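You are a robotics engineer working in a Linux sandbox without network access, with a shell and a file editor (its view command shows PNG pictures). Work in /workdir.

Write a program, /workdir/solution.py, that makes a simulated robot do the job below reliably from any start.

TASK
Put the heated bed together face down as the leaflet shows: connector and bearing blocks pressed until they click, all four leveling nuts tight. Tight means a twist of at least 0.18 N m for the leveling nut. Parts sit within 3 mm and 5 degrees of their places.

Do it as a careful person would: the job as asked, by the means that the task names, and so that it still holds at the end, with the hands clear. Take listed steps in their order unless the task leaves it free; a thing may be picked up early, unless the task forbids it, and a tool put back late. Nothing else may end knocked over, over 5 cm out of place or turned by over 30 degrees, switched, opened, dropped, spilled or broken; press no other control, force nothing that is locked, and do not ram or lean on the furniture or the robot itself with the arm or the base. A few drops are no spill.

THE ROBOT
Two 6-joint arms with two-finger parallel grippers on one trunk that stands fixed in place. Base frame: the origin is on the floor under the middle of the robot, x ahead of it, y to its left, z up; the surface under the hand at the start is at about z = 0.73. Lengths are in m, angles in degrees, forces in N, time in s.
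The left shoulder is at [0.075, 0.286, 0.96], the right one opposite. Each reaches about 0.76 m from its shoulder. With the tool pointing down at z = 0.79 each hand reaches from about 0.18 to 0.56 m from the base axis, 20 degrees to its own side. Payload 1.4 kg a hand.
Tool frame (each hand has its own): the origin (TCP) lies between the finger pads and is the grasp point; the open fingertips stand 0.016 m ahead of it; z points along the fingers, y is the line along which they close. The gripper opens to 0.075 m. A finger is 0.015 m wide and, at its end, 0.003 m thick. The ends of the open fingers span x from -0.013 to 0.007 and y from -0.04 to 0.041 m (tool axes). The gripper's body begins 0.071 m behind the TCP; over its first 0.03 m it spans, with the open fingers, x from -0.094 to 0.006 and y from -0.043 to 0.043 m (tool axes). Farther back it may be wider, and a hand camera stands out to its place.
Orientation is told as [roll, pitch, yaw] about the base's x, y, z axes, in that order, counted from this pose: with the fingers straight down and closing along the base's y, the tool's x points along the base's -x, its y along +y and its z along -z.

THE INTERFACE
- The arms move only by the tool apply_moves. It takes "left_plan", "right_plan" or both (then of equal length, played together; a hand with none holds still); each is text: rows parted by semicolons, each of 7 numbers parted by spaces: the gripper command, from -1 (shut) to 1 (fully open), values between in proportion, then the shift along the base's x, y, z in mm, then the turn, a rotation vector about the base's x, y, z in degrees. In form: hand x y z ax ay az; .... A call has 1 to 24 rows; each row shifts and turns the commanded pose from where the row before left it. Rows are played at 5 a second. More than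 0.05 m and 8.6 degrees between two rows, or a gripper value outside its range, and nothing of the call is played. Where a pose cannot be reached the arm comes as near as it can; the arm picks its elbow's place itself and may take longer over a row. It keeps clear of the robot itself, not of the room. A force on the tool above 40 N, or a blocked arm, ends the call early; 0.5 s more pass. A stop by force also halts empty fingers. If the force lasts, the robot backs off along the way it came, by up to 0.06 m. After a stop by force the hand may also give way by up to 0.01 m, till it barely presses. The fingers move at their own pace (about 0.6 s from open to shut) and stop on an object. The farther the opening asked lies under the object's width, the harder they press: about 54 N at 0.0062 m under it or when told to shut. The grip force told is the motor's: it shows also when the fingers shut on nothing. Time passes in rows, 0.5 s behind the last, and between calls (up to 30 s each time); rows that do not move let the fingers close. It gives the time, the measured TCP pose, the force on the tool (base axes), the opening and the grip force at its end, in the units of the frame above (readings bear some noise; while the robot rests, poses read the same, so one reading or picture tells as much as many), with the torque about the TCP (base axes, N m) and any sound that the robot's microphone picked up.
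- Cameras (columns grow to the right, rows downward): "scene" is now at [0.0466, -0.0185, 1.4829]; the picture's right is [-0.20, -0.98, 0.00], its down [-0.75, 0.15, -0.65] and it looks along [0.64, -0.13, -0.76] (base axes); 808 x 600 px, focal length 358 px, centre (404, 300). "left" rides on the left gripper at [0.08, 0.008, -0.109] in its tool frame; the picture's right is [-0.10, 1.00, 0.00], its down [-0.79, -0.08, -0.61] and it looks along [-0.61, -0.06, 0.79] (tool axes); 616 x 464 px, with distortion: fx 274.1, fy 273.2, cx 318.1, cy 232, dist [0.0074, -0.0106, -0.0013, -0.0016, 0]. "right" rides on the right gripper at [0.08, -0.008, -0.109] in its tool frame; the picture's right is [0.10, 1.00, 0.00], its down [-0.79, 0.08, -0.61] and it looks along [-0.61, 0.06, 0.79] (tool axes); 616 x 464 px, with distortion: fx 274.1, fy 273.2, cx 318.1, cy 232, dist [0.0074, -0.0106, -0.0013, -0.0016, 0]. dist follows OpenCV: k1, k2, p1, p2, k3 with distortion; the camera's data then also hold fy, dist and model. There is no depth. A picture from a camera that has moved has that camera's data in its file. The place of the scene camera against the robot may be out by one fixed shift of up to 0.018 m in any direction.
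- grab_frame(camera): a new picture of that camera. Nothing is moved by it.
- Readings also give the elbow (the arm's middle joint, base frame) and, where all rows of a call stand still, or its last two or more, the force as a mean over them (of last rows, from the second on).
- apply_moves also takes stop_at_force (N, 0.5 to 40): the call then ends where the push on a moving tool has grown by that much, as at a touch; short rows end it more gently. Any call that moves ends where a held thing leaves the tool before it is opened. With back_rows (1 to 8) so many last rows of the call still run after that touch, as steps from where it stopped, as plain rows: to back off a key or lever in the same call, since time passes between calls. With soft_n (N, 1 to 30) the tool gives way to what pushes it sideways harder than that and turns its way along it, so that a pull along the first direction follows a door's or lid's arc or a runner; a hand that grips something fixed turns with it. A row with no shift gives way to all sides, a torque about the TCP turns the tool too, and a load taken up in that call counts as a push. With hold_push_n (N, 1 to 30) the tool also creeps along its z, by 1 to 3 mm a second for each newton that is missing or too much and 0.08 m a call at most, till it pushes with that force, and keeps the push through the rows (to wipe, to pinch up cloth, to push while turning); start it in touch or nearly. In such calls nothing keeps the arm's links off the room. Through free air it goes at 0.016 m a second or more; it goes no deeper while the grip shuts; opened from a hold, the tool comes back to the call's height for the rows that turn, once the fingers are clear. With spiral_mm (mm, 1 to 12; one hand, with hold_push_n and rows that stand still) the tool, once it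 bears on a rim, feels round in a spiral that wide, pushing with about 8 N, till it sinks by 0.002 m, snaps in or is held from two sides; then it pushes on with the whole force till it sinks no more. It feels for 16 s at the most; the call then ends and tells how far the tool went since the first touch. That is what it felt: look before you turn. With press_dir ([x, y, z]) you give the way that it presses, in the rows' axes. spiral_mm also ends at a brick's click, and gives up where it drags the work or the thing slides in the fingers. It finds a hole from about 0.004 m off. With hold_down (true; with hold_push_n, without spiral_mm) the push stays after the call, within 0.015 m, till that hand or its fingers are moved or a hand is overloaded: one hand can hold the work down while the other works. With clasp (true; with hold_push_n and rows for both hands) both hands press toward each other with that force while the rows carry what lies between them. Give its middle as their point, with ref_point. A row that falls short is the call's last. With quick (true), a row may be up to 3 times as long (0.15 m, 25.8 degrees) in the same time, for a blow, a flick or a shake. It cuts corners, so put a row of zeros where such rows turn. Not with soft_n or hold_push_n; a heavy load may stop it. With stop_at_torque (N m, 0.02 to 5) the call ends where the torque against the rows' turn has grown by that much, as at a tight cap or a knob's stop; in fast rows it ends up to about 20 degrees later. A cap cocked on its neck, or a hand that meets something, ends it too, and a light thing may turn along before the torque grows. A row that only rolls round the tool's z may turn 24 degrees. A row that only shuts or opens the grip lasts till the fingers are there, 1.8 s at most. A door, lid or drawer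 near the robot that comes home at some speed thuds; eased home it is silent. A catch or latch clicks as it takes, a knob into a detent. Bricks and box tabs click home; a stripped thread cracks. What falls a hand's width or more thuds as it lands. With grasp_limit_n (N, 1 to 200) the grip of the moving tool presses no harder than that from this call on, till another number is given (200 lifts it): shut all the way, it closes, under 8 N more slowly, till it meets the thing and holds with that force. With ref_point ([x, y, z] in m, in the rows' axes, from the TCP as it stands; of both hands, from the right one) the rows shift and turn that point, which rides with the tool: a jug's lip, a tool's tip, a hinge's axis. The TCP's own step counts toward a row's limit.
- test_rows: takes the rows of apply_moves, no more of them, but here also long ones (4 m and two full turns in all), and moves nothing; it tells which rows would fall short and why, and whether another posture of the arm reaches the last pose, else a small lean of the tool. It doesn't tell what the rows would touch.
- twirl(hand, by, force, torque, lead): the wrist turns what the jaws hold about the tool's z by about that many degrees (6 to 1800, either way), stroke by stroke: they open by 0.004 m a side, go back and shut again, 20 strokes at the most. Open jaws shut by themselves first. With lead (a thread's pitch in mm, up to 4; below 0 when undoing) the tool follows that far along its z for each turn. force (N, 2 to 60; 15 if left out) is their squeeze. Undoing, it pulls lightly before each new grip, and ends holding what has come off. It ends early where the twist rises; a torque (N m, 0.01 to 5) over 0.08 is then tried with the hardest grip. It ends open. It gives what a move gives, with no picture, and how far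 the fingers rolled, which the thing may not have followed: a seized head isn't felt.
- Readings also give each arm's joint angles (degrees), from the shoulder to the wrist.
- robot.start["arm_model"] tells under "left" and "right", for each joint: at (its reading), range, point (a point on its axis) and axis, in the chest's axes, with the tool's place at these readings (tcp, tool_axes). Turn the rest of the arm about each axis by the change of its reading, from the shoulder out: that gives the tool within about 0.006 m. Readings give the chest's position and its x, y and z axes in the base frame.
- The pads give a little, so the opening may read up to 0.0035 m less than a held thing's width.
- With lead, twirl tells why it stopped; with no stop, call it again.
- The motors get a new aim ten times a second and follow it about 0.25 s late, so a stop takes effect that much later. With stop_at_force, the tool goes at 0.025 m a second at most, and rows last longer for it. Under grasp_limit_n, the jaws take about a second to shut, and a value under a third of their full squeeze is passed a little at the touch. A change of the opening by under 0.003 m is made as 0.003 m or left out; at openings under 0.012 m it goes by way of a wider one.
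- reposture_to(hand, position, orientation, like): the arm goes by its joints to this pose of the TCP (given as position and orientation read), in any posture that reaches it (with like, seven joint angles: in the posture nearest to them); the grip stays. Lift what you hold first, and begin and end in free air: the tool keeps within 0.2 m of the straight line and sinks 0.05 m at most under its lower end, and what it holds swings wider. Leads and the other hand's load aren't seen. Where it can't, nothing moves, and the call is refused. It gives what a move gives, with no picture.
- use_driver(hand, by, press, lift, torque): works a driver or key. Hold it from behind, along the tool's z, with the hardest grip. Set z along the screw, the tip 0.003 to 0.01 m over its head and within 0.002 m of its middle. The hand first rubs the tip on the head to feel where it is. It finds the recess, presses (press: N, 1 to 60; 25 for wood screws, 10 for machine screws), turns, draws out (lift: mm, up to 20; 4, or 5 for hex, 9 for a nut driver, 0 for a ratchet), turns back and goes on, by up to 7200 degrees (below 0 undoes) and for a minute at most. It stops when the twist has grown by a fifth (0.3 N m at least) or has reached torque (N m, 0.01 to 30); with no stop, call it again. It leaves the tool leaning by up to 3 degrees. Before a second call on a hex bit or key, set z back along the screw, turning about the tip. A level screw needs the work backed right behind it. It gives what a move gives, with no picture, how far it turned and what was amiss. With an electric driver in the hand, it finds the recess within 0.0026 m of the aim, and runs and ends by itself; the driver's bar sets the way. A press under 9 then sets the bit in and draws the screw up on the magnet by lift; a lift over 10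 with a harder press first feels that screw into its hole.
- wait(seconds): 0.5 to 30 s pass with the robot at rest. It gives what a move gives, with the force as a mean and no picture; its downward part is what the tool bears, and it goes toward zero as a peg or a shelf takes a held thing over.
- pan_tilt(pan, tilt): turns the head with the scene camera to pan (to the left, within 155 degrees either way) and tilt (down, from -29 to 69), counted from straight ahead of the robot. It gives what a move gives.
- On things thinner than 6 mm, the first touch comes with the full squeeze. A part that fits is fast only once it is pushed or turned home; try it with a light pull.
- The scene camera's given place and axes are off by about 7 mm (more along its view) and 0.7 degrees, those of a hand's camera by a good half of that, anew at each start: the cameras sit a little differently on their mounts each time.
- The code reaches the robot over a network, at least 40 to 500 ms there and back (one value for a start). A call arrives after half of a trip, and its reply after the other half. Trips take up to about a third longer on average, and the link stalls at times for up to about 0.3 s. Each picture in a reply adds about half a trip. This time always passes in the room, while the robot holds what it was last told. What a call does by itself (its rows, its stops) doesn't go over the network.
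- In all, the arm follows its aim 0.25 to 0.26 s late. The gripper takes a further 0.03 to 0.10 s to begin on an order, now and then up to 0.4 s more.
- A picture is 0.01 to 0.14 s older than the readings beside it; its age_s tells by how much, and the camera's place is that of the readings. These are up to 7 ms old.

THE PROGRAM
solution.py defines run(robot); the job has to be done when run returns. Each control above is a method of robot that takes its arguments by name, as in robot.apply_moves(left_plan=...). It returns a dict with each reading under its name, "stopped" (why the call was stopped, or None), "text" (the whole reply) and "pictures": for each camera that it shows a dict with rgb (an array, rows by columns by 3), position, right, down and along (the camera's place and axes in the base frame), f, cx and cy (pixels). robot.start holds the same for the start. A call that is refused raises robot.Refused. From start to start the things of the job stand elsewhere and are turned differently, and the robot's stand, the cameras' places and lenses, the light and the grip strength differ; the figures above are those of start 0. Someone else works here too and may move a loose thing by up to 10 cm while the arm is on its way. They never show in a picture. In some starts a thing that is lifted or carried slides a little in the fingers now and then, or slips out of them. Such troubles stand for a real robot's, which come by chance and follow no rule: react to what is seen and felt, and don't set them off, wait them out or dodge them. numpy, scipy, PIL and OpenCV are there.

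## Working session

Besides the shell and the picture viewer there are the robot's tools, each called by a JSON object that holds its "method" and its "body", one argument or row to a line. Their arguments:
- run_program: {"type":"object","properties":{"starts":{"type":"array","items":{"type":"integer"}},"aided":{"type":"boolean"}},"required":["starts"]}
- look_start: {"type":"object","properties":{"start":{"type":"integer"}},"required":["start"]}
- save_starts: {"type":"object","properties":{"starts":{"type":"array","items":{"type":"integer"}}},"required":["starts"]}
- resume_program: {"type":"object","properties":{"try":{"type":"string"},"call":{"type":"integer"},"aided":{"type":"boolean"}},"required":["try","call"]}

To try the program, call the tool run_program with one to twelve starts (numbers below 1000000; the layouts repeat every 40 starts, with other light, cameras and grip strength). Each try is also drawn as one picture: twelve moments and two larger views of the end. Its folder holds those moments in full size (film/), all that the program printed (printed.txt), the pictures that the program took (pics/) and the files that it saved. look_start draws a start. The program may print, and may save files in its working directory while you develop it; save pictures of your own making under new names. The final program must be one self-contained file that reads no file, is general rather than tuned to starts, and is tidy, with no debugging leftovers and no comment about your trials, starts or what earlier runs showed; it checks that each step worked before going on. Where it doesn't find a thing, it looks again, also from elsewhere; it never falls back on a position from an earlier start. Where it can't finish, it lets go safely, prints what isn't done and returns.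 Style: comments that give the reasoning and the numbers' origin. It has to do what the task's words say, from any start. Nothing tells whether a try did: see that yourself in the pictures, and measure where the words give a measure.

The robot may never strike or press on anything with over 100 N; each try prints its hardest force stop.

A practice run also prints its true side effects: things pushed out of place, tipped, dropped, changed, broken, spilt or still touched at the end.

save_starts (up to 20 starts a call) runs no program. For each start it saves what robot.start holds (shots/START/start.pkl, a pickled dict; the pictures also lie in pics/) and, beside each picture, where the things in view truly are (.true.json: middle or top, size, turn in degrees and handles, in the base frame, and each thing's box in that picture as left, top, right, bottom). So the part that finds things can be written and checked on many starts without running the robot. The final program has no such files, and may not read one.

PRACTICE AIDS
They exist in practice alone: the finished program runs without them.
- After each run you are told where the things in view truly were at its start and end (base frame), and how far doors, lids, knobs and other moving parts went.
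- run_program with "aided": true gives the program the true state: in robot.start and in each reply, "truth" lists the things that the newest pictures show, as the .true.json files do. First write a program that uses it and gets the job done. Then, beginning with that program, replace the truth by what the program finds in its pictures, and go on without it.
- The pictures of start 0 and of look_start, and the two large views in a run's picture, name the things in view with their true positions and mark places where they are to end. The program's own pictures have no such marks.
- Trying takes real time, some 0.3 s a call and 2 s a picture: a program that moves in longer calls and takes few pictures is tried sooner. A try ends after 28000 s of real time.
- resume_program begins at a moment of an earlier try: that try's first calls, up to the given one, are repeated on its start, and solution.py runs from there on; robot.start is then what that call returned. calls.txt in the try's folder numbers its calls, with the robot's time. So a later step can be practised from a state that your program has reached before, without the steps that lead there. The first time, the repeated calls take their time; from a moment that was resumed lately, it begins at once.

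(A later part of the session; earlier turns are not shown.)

View /workdir/tmp/a.png

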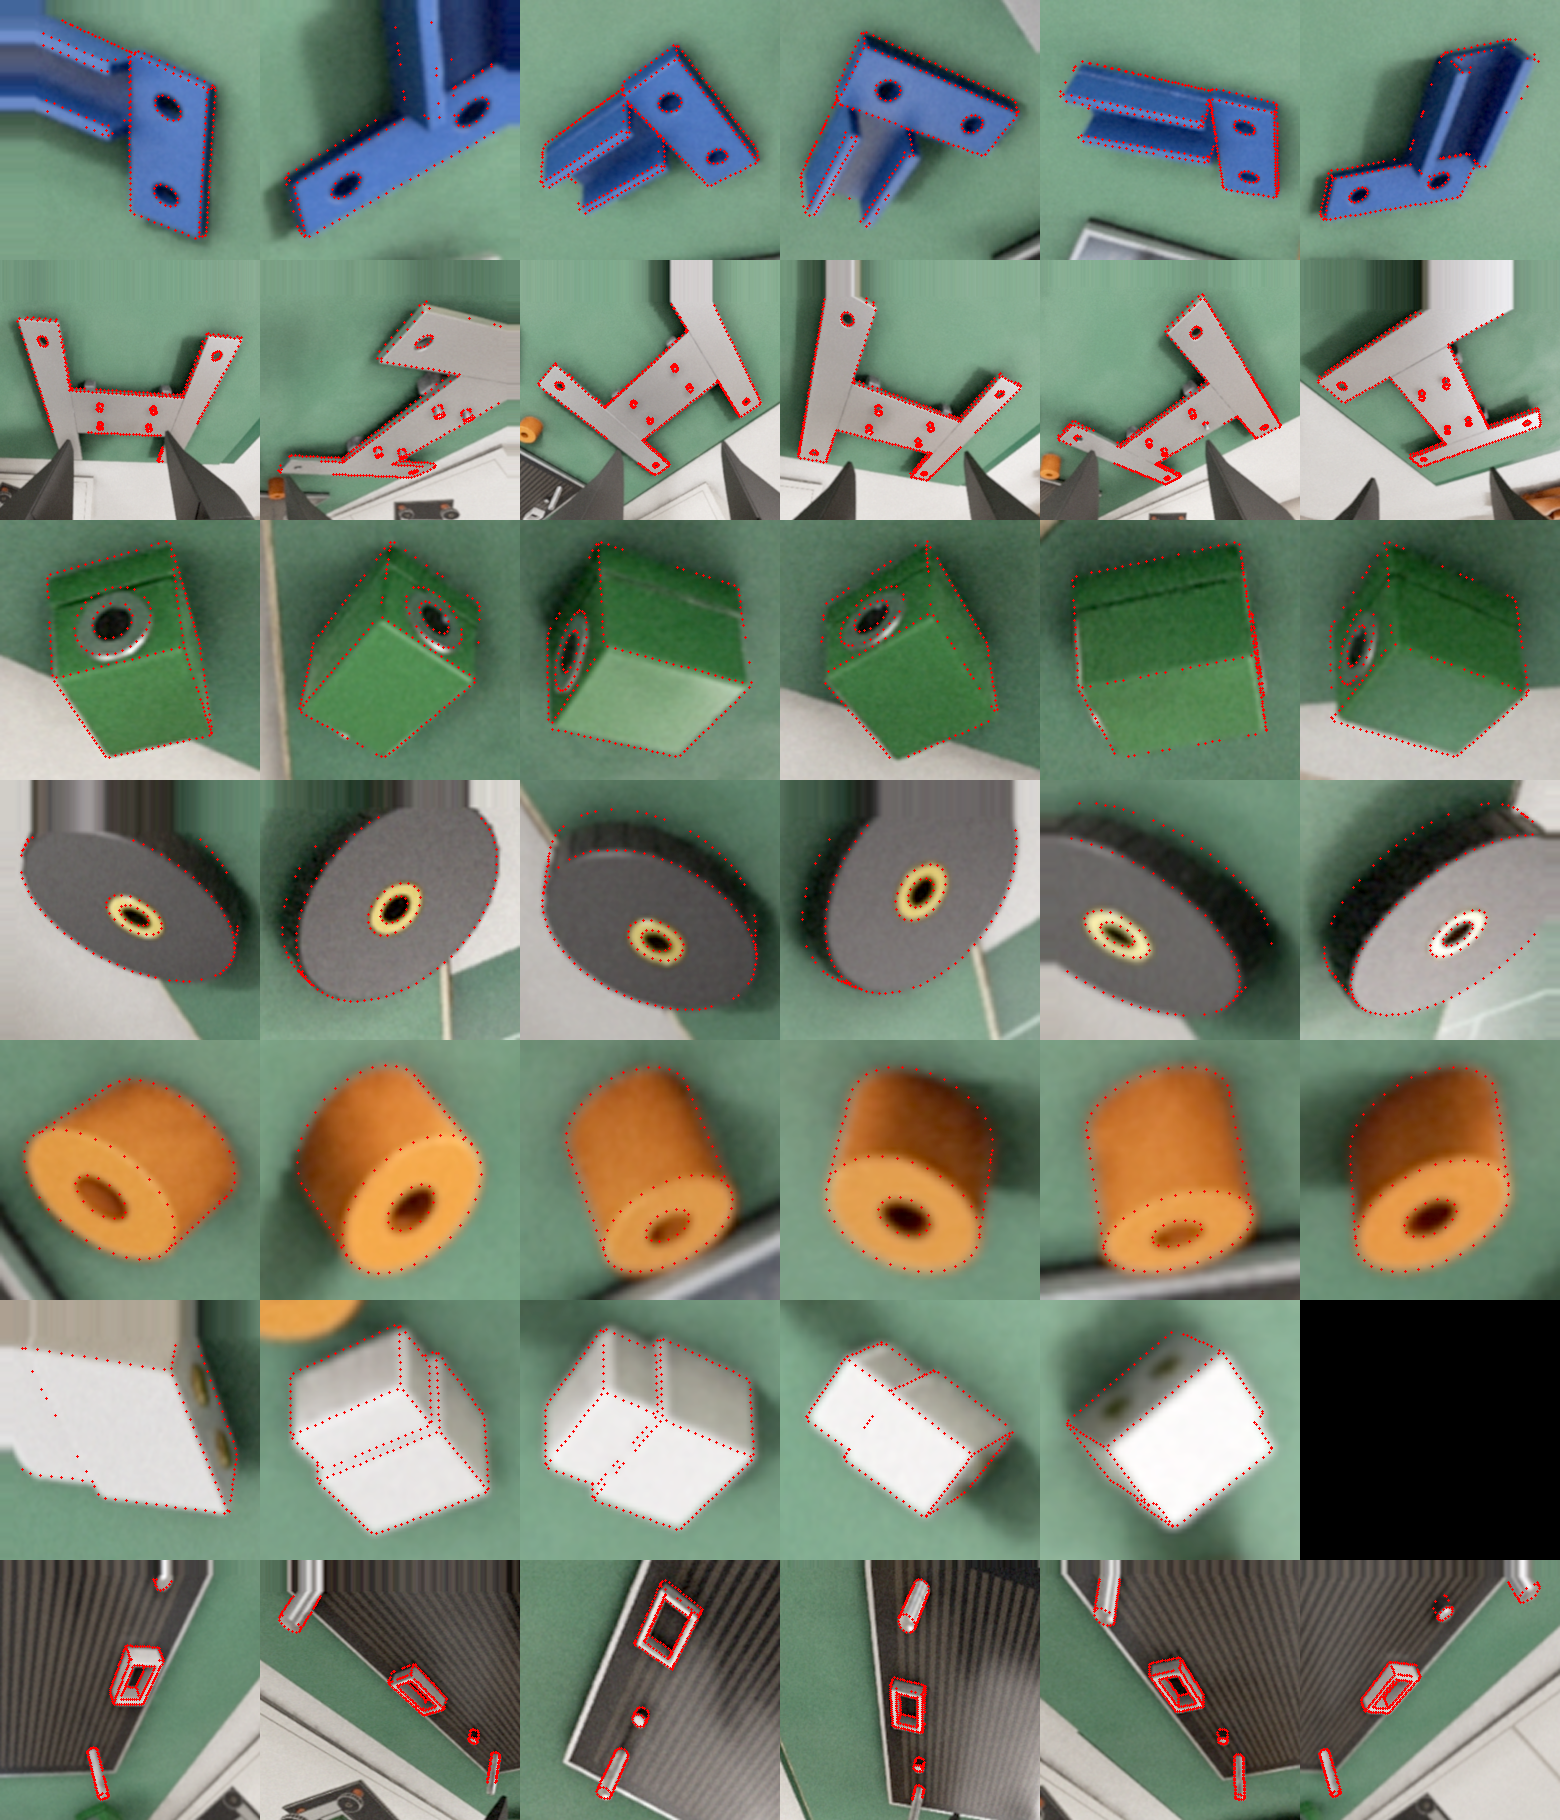

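```bash
cd /workdir; ls; ls dev src tmp runs; cat dev/kin.py dev/bot0.py
```

```text
dev
pics
runs
shots
solution.py
src
start0
tmp
dev:
__pycache__
bot0.py
kin.py
plot.py
vis0.py

runs:
003_start3
004_start8
005_start8
006_start10
006_start28
006_start39
007_start28
008_start28
008_start39

src:
10_geometry.py

tmp:
D.pkl
a.png
an1.py
an2.py
an3.py
an4.py
an5.py
an6.py
an7.py
b.png
cal28.py
fit10.pkl
fit28.pkl
fit39.pkl
fitdim.py
mont.py
rect.py
rect2.py
tab.py
tab2.py
v1.py
v2.py
v3.py
views28.pkl
import numpy as np
from scipy.spatial.transform import Rotation as Rot
R0=np.diag([-1.,1,-1])
def Rx(a): c,s=np.cos(a),np.sin(a); return np.array([[1,0,0],[0,c,-s],[0,s,c]])
def Ry(a): c,s=np.cos(a),np.sin(a); return np.array([[c,0,s],[0,1,0],[-s,0,c]])
def Rz(a): c,s=np.cos(a),np.sin(a); return np.array([[c,-s,0],[s,c,0],[0,0,1]])
rad=np.radians; deg=np.degrees
def ori(r,p,y): return Rz(rad(y))@Ry(rad(p))@Rx(rad(r))@R0
def rv(R): return Rot.from_matrix(R).as_rotvec()
BASE={'left':np.array([.06,.3,.96]),'right':np.array([.06,-.3,.96])}
TCP=np.array([.044,0,.1663]); L1=.264; L2=np.hypot(.245,.06); A2=np.arctan2(.06,.245)
LO=rad([-148,-88,2,-88,-88,-118]); HI=rad([148,118,175,88,88,118])
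def fk(h,q,jac=False):
    A=Rz(q[0]); s=BASE[h]+A@[.02,0,0]
    e=s+A@Ry(q[1])@[0,0,L1]; f=e+A@Ry(q[1]+q[2]-A2)@[0,0,L2]
    B=A@Ry(q[1]+q[2]+q[3]-np.pi); w=f+B@[0,0,-.074]
    C=B@Rx(q[4]); R=C@Rz(q[5])@R0; p=w+R@TCP
    if not jac: return p,R
    ax=np.array([[0,0,1],A[:,1],A[:,1],A[:,1],B[:,0],C[:,2]]); pt=np.array([BASE[h],s,e,f,w,w])
    return p,R,np.vstack([np.cross(ax,p-pt).T,ax.T])
def ik(h,p,R):
    w=p-R@TCP-BASE[h]; a=np.arctan2(w[1],w[0])
    phi,b,c=Rot.from_matrix(Rz(-a)@R@R0).as_euler('YXZ')
    r=np.hypot(w[0],w[1])-.02+.074*np.sin(phi); z=w[2]+.074*np.cos(phi)
    k=(r*r+z*z-L1*L1-L2*L2)/(2*L1*L2)
    if abs(k)>1: return None
    e=np.arccos(k); j2=np.arctan2(r,z)-np.arctan2(L2*np.sin(e),L1+L2*np.cos(e)); j3=e+A2
    return np.array([a,j2,j3,phi+np.pi-j2-j3,b,c])
def joints(h,r):
    j=rad(np.array(r[h+'_joint angles'])); s=1 if h=='right' else -1
    return np.array([s*j[0],j[1],j[3],j[4],-s*(j[5]-np.pi/2),-s*j[6]])
def ok(h,p,R,m=rad(3)):
    q=ik(h,np.array(p),R)
    return q is not None and q[2]>rad(28) and (q>LO+m).all() and (q<HI-m).all()
def pose(h,r): return np.array(r[h+'_position']),ori(*r[h+'_orientation'])
from kin import *
import pickle,time
class Bot:
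    def __init__(s,robot):
        s.r=robot; s.last=robot.start; s.cmd={}; s.g={'left':1,'right':1}; s.log=[]; s.mv=[]
        for h in ('left','right'): s.cmd[h]=pose(h,s.last)
    def rows(s,h,poses,**kw):
        out=[]
        for p,R in poses:
            p0,Ra=s.cmd[h]; d=np.array(p)-p0; w=deg(rv(R@Ra.T)); s.cmd[h]=(np.array(p),R)
            out.append(' '.join(f'{v:.4f}' for v in [s.g[h],*(d*1000),*w]))
        for i in range(0,len(out),24):
            s.last=s.r.apply_moves(**{h+'_plan':';'.join(out[i:i+24])},**kw)
        s.mv.append((h,s.cmd[h],{k:v for k,v in s.last.items() if k!='pictures'}))
        return s.last
    def go(s,h,p,R,hold=0,quiet=False,**kw):
        p=np.array(p,float)
        if not ok(h,p,R): print('UNREACHABLE',h,p); return False
        p0,Ra=s.cmd[h]; d=p-p0; w=rv(R@Ra.T)
        n=int(max(1,np.ceil(np.linalg.norm(d)/.03),np.ceil(deg(np.linalg.norm(w))/7)))
        s.rows(h,[(p0+d*i/n,Rot.from_rotvec(w*i/n).as_matrix()@Ra) for i in range(1,n+1)]+[(p,R)]*hold,**kw)
        q,Q=pose(h,s.last)
        if not quiet: print(h,'go',np.round(p,3),'err',np.round((q-p)*1000,1),np.round(deg(rv(Q@R.T)),1),'F',s.last[h+'_force'],s.last['stopped'])
        return True
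    def shot(s,c,tag=''):
        r=s.r.grab_frame(camera=c)
        s.log.append((tag,c,r['pictures'][c],r.get('truth'),{k:v for k,v in s.last.items() if k!='pictures'},dict(s.cmd)))
        return r
    def save(s): pickle.dump((s.log,s.mv),open('log.pkl','wb'))
```

```bash
cd /workdir; cat src/10_geometry.py; cat dev/vis0.py; cat tmp/fitdim.py
```

```text
import itertools
import math

import cv2
import numpy as np
from scipy.spatial import ConvexHull

MM = 1e-3
rad, deg = np.radians, np.degrees
UP = np.array([0.0, 0.0, 1.0])


class Trouble(Exception):
    """A step did not work out; the text says which and why."""


# ---------------------------------------------------------------------------
# Poses. A pose is a 4 x 4 matrix; a small motion is (shift, rotation vector).
# ---------------------------------------------------------------------------

def rot_x(a):
    c, s = math.cos(a), math.sin(a)
    return np.array([[1, 0, 0], [0, c, -s], [0, s, c]])


def rot_y(a):
    c, s = math.cos(a), math.sin(a)
    return np.array([[c, 0, s], [0, 1, 0], [-s, 0, c]])


def rot_z(a):
    c, s = math.cos(a), math.sin(a)
    return np.array([[c, -s, 0], [s, c, 0], [0, 0, 1]])


def rot(vector):
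    return cv2.Rodrigues(np.array(vector, float))[0]


def rotvec(R):
    v = 0.5 * np.array([R[2, 1] - R[1, 2], R[0, 2] - R[2, 0], R[1, 0] - R[0, 1]])
    s, c = norm(v), 0.5 * (R[0, 0] + R[1, 1] + R[2, 2] - 1)
    if s < 1e-4:
        return v if c > 0 else cv2.Rodrigues(np.array(R))[0].ravel()
    return v * (math.atan2(s, c) / s)


def norm(v):
    return math.sqrt(np.dot(v, v))


def unit(v):
    return v / (np.linalg.norm(v, axis=-1, keepdims=True) + 1e-12)


def pose(R=None, p=(0, 0, 0)):
    T = np.eye(4)
    if R is not None:
        T[:3, :3] = R
    T[:3, 3] = p
    return T


def inverse(T):
    return pose(T[:3, :3].T, -T[:3, :3].T @ T[:3, 3])


def apply(T, points):
    return np.asarray(points) @ T[:3, :3].T + T[:3, 3]


def shifted(T, shift):
    return pose(T[:3, :3], T[:3, 3] + shift)


def moved(T, step):
    """T after a small motion about its own origin, given in the outer axes."""
    return pose(rot(step[3:]) @ T[:3, :3], T[:3, 3] + step[:3])


def difference(T, start):
    """The motion that takes start to T (the inverse of moved)."""
    return np.concatenate([T[:3, 3] - start[:3, 3], rotvec(T[:3, :3] @ start[:3, :3].T)])


def heading(T):
    return math.atan2(T[1, 0], T[0, 0])


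def angle_between(a, b):
    return math.acos(min(1.0, max(-1.0, np.dot(a, b) / (norm(a) * norm(b)))))


def turn_onto(a, b):
    """The shortest rotation that takes direction a to direction b."""
    return rot(unit(np.cross(a, b)) * angle_between(a, b))


# ---------------------------------------------------------------------------
# Shapes: unions of convex solids, with the edges that a picture shows of them.
# ---------------------------------------------------------------------------

class Shape:
    """All sizes in mm. boxes: (x0, x1, y0, y1, z0, z1); rods: upright cylinders (x, y, r, z0, z1);
    rings: circles drawn on a face (centre, r, axis); wedges: corner lists of other convex solids."""

    def __init__(self, boxes=(), rods=(), rings=(), wedges=(), step=1.5):
        self.rods, self.step = np.array(rods, float).reshape(-1, 5) * MM, step * MM
        circle = np.array([(math.cos(a), math.sin(a)) for a in np.arange(16) * np.pi / 8])
        solids = [list(itertools.product(b[:2], b[2:4], b[4:])) for b in boxes]
        solids += [[(x + r * c, y + r * s, z) for c, s in circle for z in ends] for x, y, r, *ends in rods]
        self.solids = [np.array(s, float) * MM for s in solids + list(wedges)]
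        self.corners = np.vstack(self.solids)
        self.centre = 0.5 * (self.corners.min(0) + self.corners.max(0))
        self.radius = np.linalg.norm(self.corners - self.centre, axis=1).max()
        planes = [np.unique(ConvexHull(s).equations.round(7), axis=0) for s in self.solids]
        most = max(map(len, planes))
        self.planes = np.array([p[np.arange(most) % len(p)] for p in planes])
        samples = [self.box_edges(np.reshape(b, (3, 2)) * MM) for b in boxes]
        circles = [((x, y, z), r, 2) for x, y, r, *ends in rods for z in ends] + list(rings)
        samples += [self.circle(np.array(c) * MM, r * MM, axis) for c, r, axis in circles]
        self.points, self.tangents = np.hsplit(np.vstack(samples + [np.zeros((0, 6))]), 2)

    def spread(self, a, b):
        n = max(1, int((b - a) / self.step + 0.3))
        return a + (b - a) * (np.arange(n) + 0.5) / n

    def box_edges(self, box):
        """Points and tangents on a box's edges, where the whole shape really has a crease."""
        out = []
        for along in range(3):
            u, v = (along + 1) % 3, (along + 2) % 3
            for a, b in itertools.product(box[u], box[v]):
                t = self.spread(*box[along])
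                rows = np.zeros((len(t), 6))
                rows[:, along], rows[:, u], rows[:, v], rows[:, 3 + along] = t, a, b, 1
                filled = sum(self.distance(rows[:, :3] + 0.2 * MM * (i * np.eye(3)[u] + j * np.eye(3)[v])) < 0
                             for i in (-1, 1) for j in (-1, 1))
                out.append(rows[filled % 2 == 1])
        return np.vstack(out)

    def circle(self, centre, r, axis):
        n = max(14, int(2 * np.pi * r / self.step))
        a = np.arange(n)[:, None] * 2 * np.pi / n
        u, v = np.eye(3)[(axis + 1) % 3], np.eye(3)[(axis + 2) % 3]
        return np.hstack([centre + r * (np.cos(a) * u + np.sin(a) * v), np.cos(a) * v - np.sin(a) * u])

    def edges(self, eye):
        """The fixed edges and the outlines of the rods as seen from eye."""
        points, tangents = [self.points], [self.tangents]
        for x, y, r, z0, z1 in self.rods:
            towards = math.atan2(eye[1] - y, eye[0] - x)
            half = math.acos(min(1.0, r / max(1e-6, math.hypot(eye[0] - x, eye[1] - y))))
            z = self.spread(z0, z1)
            for a in (towards - half, towards + half):
                points.append(np.c_[np.full(len(z), x + r * math.cos(a)), np.full(len(z), y + r * math.sin(a)), z])
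                tangents.append(np.tile(UP, (len(z), 1)))
        return np.vstack(points), np.vstack(tangents)

    def heights(self, points):
        return self.planes[..., :3] @ np.transpose(points) + self.planes[..., 3:]

    def distance(self, points):
        """How far points lie outside the shape (a little less off its corners); below 0 inside."""
        return self.heights(points).max(1).min(0)

    def hides(self, points, eye, grow):
        """Whether the shape, grown by that much, stands between the points and the eye."""
        a, b = self.heights(points) - grow, self.heights([eye]) - grow
        cut = a / np.where(np.abs(a - b) < 1e-12, 1e-12, a - b)
        enters = np.where(a > 0, np.where(b > 0, 2.0, cut), 0.0).max(1)
        leaves = np.where((a <= 0) & (b > 0), cut, 1.0).min(1)
        return (enters < leaves).any(0)
from kin import *
import cv2
def T4(R=np.eye(3),p=(0,0,0)):
    T=np.eye(4);T[:3,:3]=R;T[:3,3]=p;return T
def inv(T): return T4(T[:3,:3].T,-T[:3,:3].T@T[:3,3])
def ap(T,X): return np.asarray(X)@T[:3,:3].T+T[:3,3]
def expm(x): return T4(Rot.from_rotvec(x[3:6]).as_matrix(),x[:3])
def logm(T): return np.r_[T[:3,3],rv(T[:3,:3])]
class View:
    def __init__(s,pic):
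        s.rgb=np.asarray(pic['rgb']); s.img=s.rgb.astype(np.float32)
        s.f=np.array([pic['f'],pic.get('fy',pic['f'])]); s.c=np.array([pic['cx'],pic['cy']])-.5
        s.d=np.array(pic.get('dist',[0]*5),float)
        U,_,V=np.linalg.svd(np.array([pic['right'],pic['down'],pic['along']]).T); s.T=T4(U@V,pic['position'])
    def project(s,X):
        z=np.maximum(X[...,2],1e-3); x=np.clip(X[...,0]/z,-1.7,1.7);y=np.clip(X[...,1]/z,-1.7,1.7)
        k1,k2,p1,p2,k3=s.d; r=x*x+y*y; k=1+k1*r+k2*r*r
        return np.stack([x*k+2*p1*x*y+p2*(r+2*x*x),y*k+p1*(r+2*y*y)+2*p2*x*y],-1)*s.f+s.c
    def ray(s,uv):
        uv=np.asarray(uv,float); X=np.concatenate([(uv-s.c)/s.f,np.ones(uv.shape[:-1]+(1,))],-1)
        for _ in range(4): X[...,:2]+=(uv-s.project(X))/s.f
        return X
def samp(img,uv,mode=cv2.INTER_CUBIC):
    uv=uv.astype(np.float32); return cv2.remap(img,uv[...,0],uv[...,1],mode,borderMode=cv2.BORDER_REPLICATE)
def rim(n=40,a=.074,z=0):
    t=np.linspace(-.07,.07,n); X=[];D=[]
    for k in range(4):
        R=Rz(k*np.pi/2); X.append(np.c_[np.full(n,a),t,np.full(n,z)]@R.T); D.append(np.tile(R[:,0],(n,1)))
    return np.vstack(X),np.vstack(D)
def hand_mask(v):
    m=np.zeros(v.rgb.shape[:2],np.uint8)
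    cv2.fillPoly(m,[np.array([(100,330),(225,185),(262,185),(262,320),(375,320),(375,175),(410,175),(560,330),(500,464),(160,464)])],1)
    return m
def fit_rim(v,T,verbose=False):
    """T: plate->camera"""
    X,D=rim(); Tn=np.cross([0,0,1],D); mask=hand_mask(v)
    w=np.minimum(v.img[...,0],v.img[...,2])*1.0; w=np.ascontiguousarray(w)
    ridge=cv2.GaussianBlur(w,(0,0),.8)-cv2.morphologyEx(cv2.GaussianBlur(w,(0,0),.8),cv2.MORPH_OPEN,np.ones((9,9)))
    T0=T.copy()
    def geo(T):
        u=v.project(ap(T,X)); t=v.project(ap(T,X+Tn*1e-3))-u; o=v.project(ap(T,X+D*1e-3))-u
        n=np.c_[t[:,1],-t[:,0]]; n/=np.linalg.norm(n,axis=1)[:,None]+1e-9; k=(n*o).sum(1); n*=np.sign(k)[:,None]
        ok=(u[:,0]>3)&(u[:,0]<612)&(u[:,1]>3)&(u[:,1]<460); ok&=samp(mask,u[None],cv2.INTER_NEAREST)[0]==0
        return u,n,np.abs(k),ok
    # coarse: shift/rot
    u,n,k,ok=geo(T); best=(-1e9,)
    dark=cv2.GaussianBlur(v.img.max(2),(0,0),1.5); rg=cv2.GaussianBlur(np.minimum(ridge,40),(0,0),2)
    sh=np.stack(np.meshgrid(np.arange(-45,46,3),np.arange(-45,46,3)),-1).reshape(-1,1,2); c=u[ok].mean(0)
    for a in rad(np.arange(-8,9,2)):
        for sc in (.92,.96,1,1.04,1.08):
            A=sc*Rz(a)[:2,:2]; uu=(u[ok]-c)@A.T+c+sh
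            s=(samp(rg,uu,cv2.INTER_LINEAR)*(samp(dark,uu-n[ok]*(3+3*k[ok,None]),cv2.INTER_LINEAR)<samp(dark,uu+n[ok]*(3+3*k[ok,None]),cv2.INTER_LINEAR))).mean(1); i=s.argmax()
            if s[i]>best[0]: best=(s[i],uu[i])
    def solve(T,Xs,tgt,nn,sig):
        for _ in range(4):
            Xc=ap(T,Xs); r=((v.project(Xc)-tgt)*nn).sum(1)
            J=np.stack([((v.project(ap(expm(np.eye(6)[i]*1e-5),Xc))-tgt)*nn).sum(1)-r for i in range(6)],1)/1e-5
            W=1/(1+(r/sig)**2)**2/sig**2; P=np.diag([1/.02**2]*3+[1/.1**2]*3)
            H=J.T@(J*W[:,None])+P
            T=expm(-np.linalg.solve(H,J.T@(W*r)+P@logm(T@inv(T0))))@T
        return T,r,H
    T,_,_=solve(T,np.vstack([X[ok]]*2),np.vstack([best[1]]*2),np.vstack([np.tile([1,0],(ok.sum(),1)),np.tile([0,1],(ok.sum(),1))]),20)
    for rng,sig in ((10,4),(6,2),(3,.7),(2,.4)):
        u,n,k,ok=geo(T); s=np.arange(-16,16.01,.25)
        prof=samp(w,u[:,None]+n[:,None]*s[None,:,None]); g=np.gradient(cv2.GaussianBlur(prof,(9,1),1.5),axis=1)
        off=np.zeros(len(u)); st=off.copy()
        for i in np.flatnonzero(ok):
            hw=int(round(max(k[i],.9)*4)); sc=np.minimum(np.roll(g[i],hw),-np.roll(g[i],-hw)*1.5); sc[np.abs(s)>rng]=-1e9; j=sc.argmax(); st[i]=sc[j]
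            e=[]
            for sg,jj in ((1,j-hw),(-1,j+hw)):
                lo=max(jj-3,1); m=lo+np.argmax(sg*g[i,lo:min(jj+4,len(s)-1)]); a,b,c_=sg*g[i,m-1:m+2]
                e.append(s[m]+.25*np.clip(.5*(a-c_)/min(a-2*b+c_,-1e-6),-1,1))
            off[i]=np.mean(e)
        ok&=st>1
        tgt=u+n*off[:,None]
        T,r,H=solve(T,X[ok],tgt[ok],n[ok],sig)
    return T,r,H,(X[ok],tgt[ok],n[ok])
import sys,pickle; sys.path.insert(0,'dev')
exec(open('src/10_geometry.py').read())
from vis0 import View,samp,hand_mask
np.set_printoptions(precision=2,suppress=True,linewidth=200)
VS=[o for o in pickle.load(open('tmp/views28.pkl','rb')) if o['tag'] not in('grip','fingers')]
for o in VS: o['v']=View(o['pic']); o['cam']=shifted(o['cam'],[0,0,.002]); o['m']=hand_mask(o['v'])
def corr(o,S,T,rng):
    v=o['v']; C=inverse(o['cam'])@T; eye=inverse(C)[:3,3]; X,Tn=S.edges(eye)
    u=v.project(apply(C,X)); t=unit(v.project(apply(C,X+Tn*1e-4))-u); n=np.c_[t[:,1],-t[:,0]]
    ok=~S.hides(X,eye,-.15*MM)&(u>4).all(1)&(u[:,0]<611)&(samp(o['m'],u[None],cv2.INTER_NEAREST)[0]==0)&(u[:,1]<330)
    s=np.arange(-rng-1,rng+1.01,.25); pr=samp(v.img,u[:,None]+n[:,None]*s[None,:,None])
    g=np.linalg.norm(pr[:,4:]-pr[:,:-4],axis=2); s=s[2:-2]
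    pk=(g[:,1:-1]>=g[:,:-2])&(g[:,1:-1]>g[:,2:]); sc=np.where(pk,g[:,1:-1]*np.exp(-(s[1:-1]/rng)**2),0); j=sc.argmax(1)+1; i=np.arange(len(u))
    a,b,c=g[i,j-1],g[i,j],g[i,j+1]; off=s[j]+.125*(a-c)/np.minimum(a-2*b+c,-1e-6); ok&=sc.max(1)>7
    return np.flatnonzero(ok),(u+n*off[:,None])[ok],n[ok],u
def fitdim(name,make,par,T,nv=12,views=None,free=(0,1,2,5),dmax=.3,show=6):
    keys=list(par); x=np.array([par[k] for k in keys],float); mk=lambda x:make(**dict(zip(keys,x)))
    c=apply(T,mk(x).centre); L=[]
    for o in views or VS:
        X=apply(inverse(o['cam']),c); u=o['v'].project(X)
        if 25<u[0]<590 and 25<u[1]<300 and o['m'][int(u[1]),int(u[0])]==0 and X[2]<dmax: L.append((X[2],o))
    L=[o for _,o in sorted(L,key=lambda t:t[0])[:nv]]; sh=np.zeros((len(L),2)); x0=x.copy()
    for it,rng in enumerate((5,4,3,2,2,1.5,1.5,1.5,1.5)):
        S=mk(x); CO=[]
        for o,s in zip(L,sh):
            o['v'].c+=s; CO.append(corr(o,S,T,rng)); o['v'].c-=s
        def res(S,T):
            r=[]
            for o,(i,tg,n,_),s in zip(L,CO,sh):
                C=inverse(o['cam'])@T; X=S.edges(inverse(C)[:3,3])[0]; r.append(((o['v'].project(apply(C,X[i]))+s-tg)*n).sum(1))
            return np.concatenate(r)
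        r=res(S,T); J=[(res(mk(x+np.eye(len(x))[k]*1e-3),T)-r)/1e-3*(it>2) for k in range(len(x))]
        J+=[(res(S,moved(T,np.eye(6)[k]*1e-6))-r)/1e-6*(1e-3 if k<3 else .01) for k in free]
        vi=np.concatenate([np.full(len(c[0]),k) for k,c in enumerate(CO)]); N=np.vstack([c[2] for c in CO])
        J+=[N[:,a]*(vi==k) for k in range(len(L)) for a in (0,1)]
        J=np.array(J).T; sg=rng/4; W=1/(1+(r/sg)**2)**2/sg**2*.2; P=np.r_[np.ones(len(x)),np.full(len(free),.05),np.full(sh.size,1/.5**2)]
        d=-np.linalg.solve(J.T@(J*W[:,None])+np.diag(P),J.T@(W*r)+P*np.r_[x-x0,np.zeros(len(free)),sh.ravel()])
        x+=d[:len(x)]; st=np.zeros(6); st[list(free)]=d[len(x):len(x)+len(free)]; T=moved(T,st*([1e-3]*3+[.01]*3)); sh+=d[len(x)+len(free):].reshape(-1,2)
    print(name,len(L),'med',np.median(np.abs(r)).round(2),{k:round(float(a),2) for k,a in zip(keys,x)},T[:3,3]*1e3,deg(heading(T)).round(1),'shift',np.abs(sh).mean().round(2))
    ims=[]
    for o,cc in list(zip(L,CO))[:show]:
        u=cc[3][cc[0]]; c0=(u.min(0)+u.max(0))/2; w=int((u.max(0)-u.min(0)).max()*1.15)+6; k=260/w
        im=cv2.resize(cv2.getRectSubPix(o['v'].rgb,(w,w),tuple(c0)),(260,260),interpolation=cv2.INTER_CUBIC)[...,::-1].copy(); im=(255*(im/255)**.7).astype(np.uint8)
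        for p in (u-c0)*k+129.5: cv2.circle(im,(int(p[0]),int(p[1])),1,(0,0,255),-1)
        ims.append(im)
    return np.hstack(ims+[ims[0]*0]*(show-len(ims)))
def O(x,y,z,yaw): return pose(rot_z(rad(yaw)),(x,y,z))
if __name__=='__main__':
  R=[]
  R.append(fitdim('relief',lambda x0,x1,y0,y1,h,c0,c1,w,H,f,L,r,g:Shape([(x0,x1,y0,y1,0,h),(c0,c1,y1,L,0,f),(c0,c0+w,g,L,0,H),(c1-w,c1,g,L,0,H)],rings=[((0,0,h),r,2),((23,0,h),r,2)]),dict(x0=-9,x1=32,y0=-8,y1=8,h=5,c0=14,c1=31,w=2.5,H=13,f=4,L=38,r=3.2,g=8.5),O(.394,.14,.742,113)@pose(p=(-.0115,-.015,0))))
  R.append(fitdim('carr',lambda a,b,L,w,h,r,pr,ph,px,py:Shape([(a,b,-L,L,0,h),(-b,-a,-L,L,0,h),(-a,a,-w,w,0,h)],rods=[(i*px,j*py,pr,h,ph) for i in(-1,1) for j in (-1,1)],rings=[((i*55,j*55,h),r,2) for i in(-1,1) for j in (-1,1)],step=3),dict(a=44,b=66,L=66,w=22,h=4,r=3.3,pr=2,ph=10,px=22,py=10),O(.502,.215,.751,-90)))
  R.append(fitdim('block',lambda a,b,H,zb,r1,r2,e:Shape([(-a,a,-b,b,0,H)],rings=[((0,s*(b+e),zb),r,1) for s in(-1,1) for r in(r1,r2)]),dict(a=13,b=16,H=25,zb=15,r1=4,r2=7.5,e=.3),O(.346,-.319,.742,57),free=(0,1,2,5)))
  R.append(fitdim('nut',lambda r,H,r1,r2,e:Shape(rods=[(0,0,r,0,H)],rings=[((0,0,H+e),r1,2),((0,0,H+e),r2,2)]),dict(r=19,H=12,r1=3,r2=5,e=.5),O(.305,-.002,.742,0),free=(0,1,2)))
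  R.append(fitdim('spacer',lambda r,H,r1:Shape(rods=[(0,0,r,0,H)],rings=[((0,0,H),r1,2)]),dict(r=8,H=18,r1=3.2),O(.451,.105,.742,0),free=(0,1,2)))
  R.append(fitdim('conn',lambda a,b,c,d,L,H:Shape([(-a,a,-b,b,L,H),(-c,c,-d,d,0,L)],step=1),dict(a=9,b=6,c=7.7,d=4.5,L=7,H=20),O(.368,.22,.748,38)@pose(rot_x(np.pi/2),(0,.01,0)),nv=5,dmax=.4))
  R.append(fitdim('plate',lambda a,b,c,d,h,x,y,r,H,pr,ph:Shape([(x-a,x+a,y+d,y+b,0,h),(x-a,x+a,y-b,y-d,0,h),(x-a,x-c,y-d,y+d,0,h),(x+c,x+a,y-d,y+d,0,h)],rods=[(-55,55,r,0,H),(55,55,r,0,H),(-32,55,pr,0,ph)],step=1),dict(a=11,b=7.5,c=8,d=4.5,h=7,x=5,y=60,r=3,H=29,pr=2.7,ph=7),O(.455,0,.748,-90),free=(),nv=20))
  cv2.imwrite('tmp/a.png',np.vstack(R))
```

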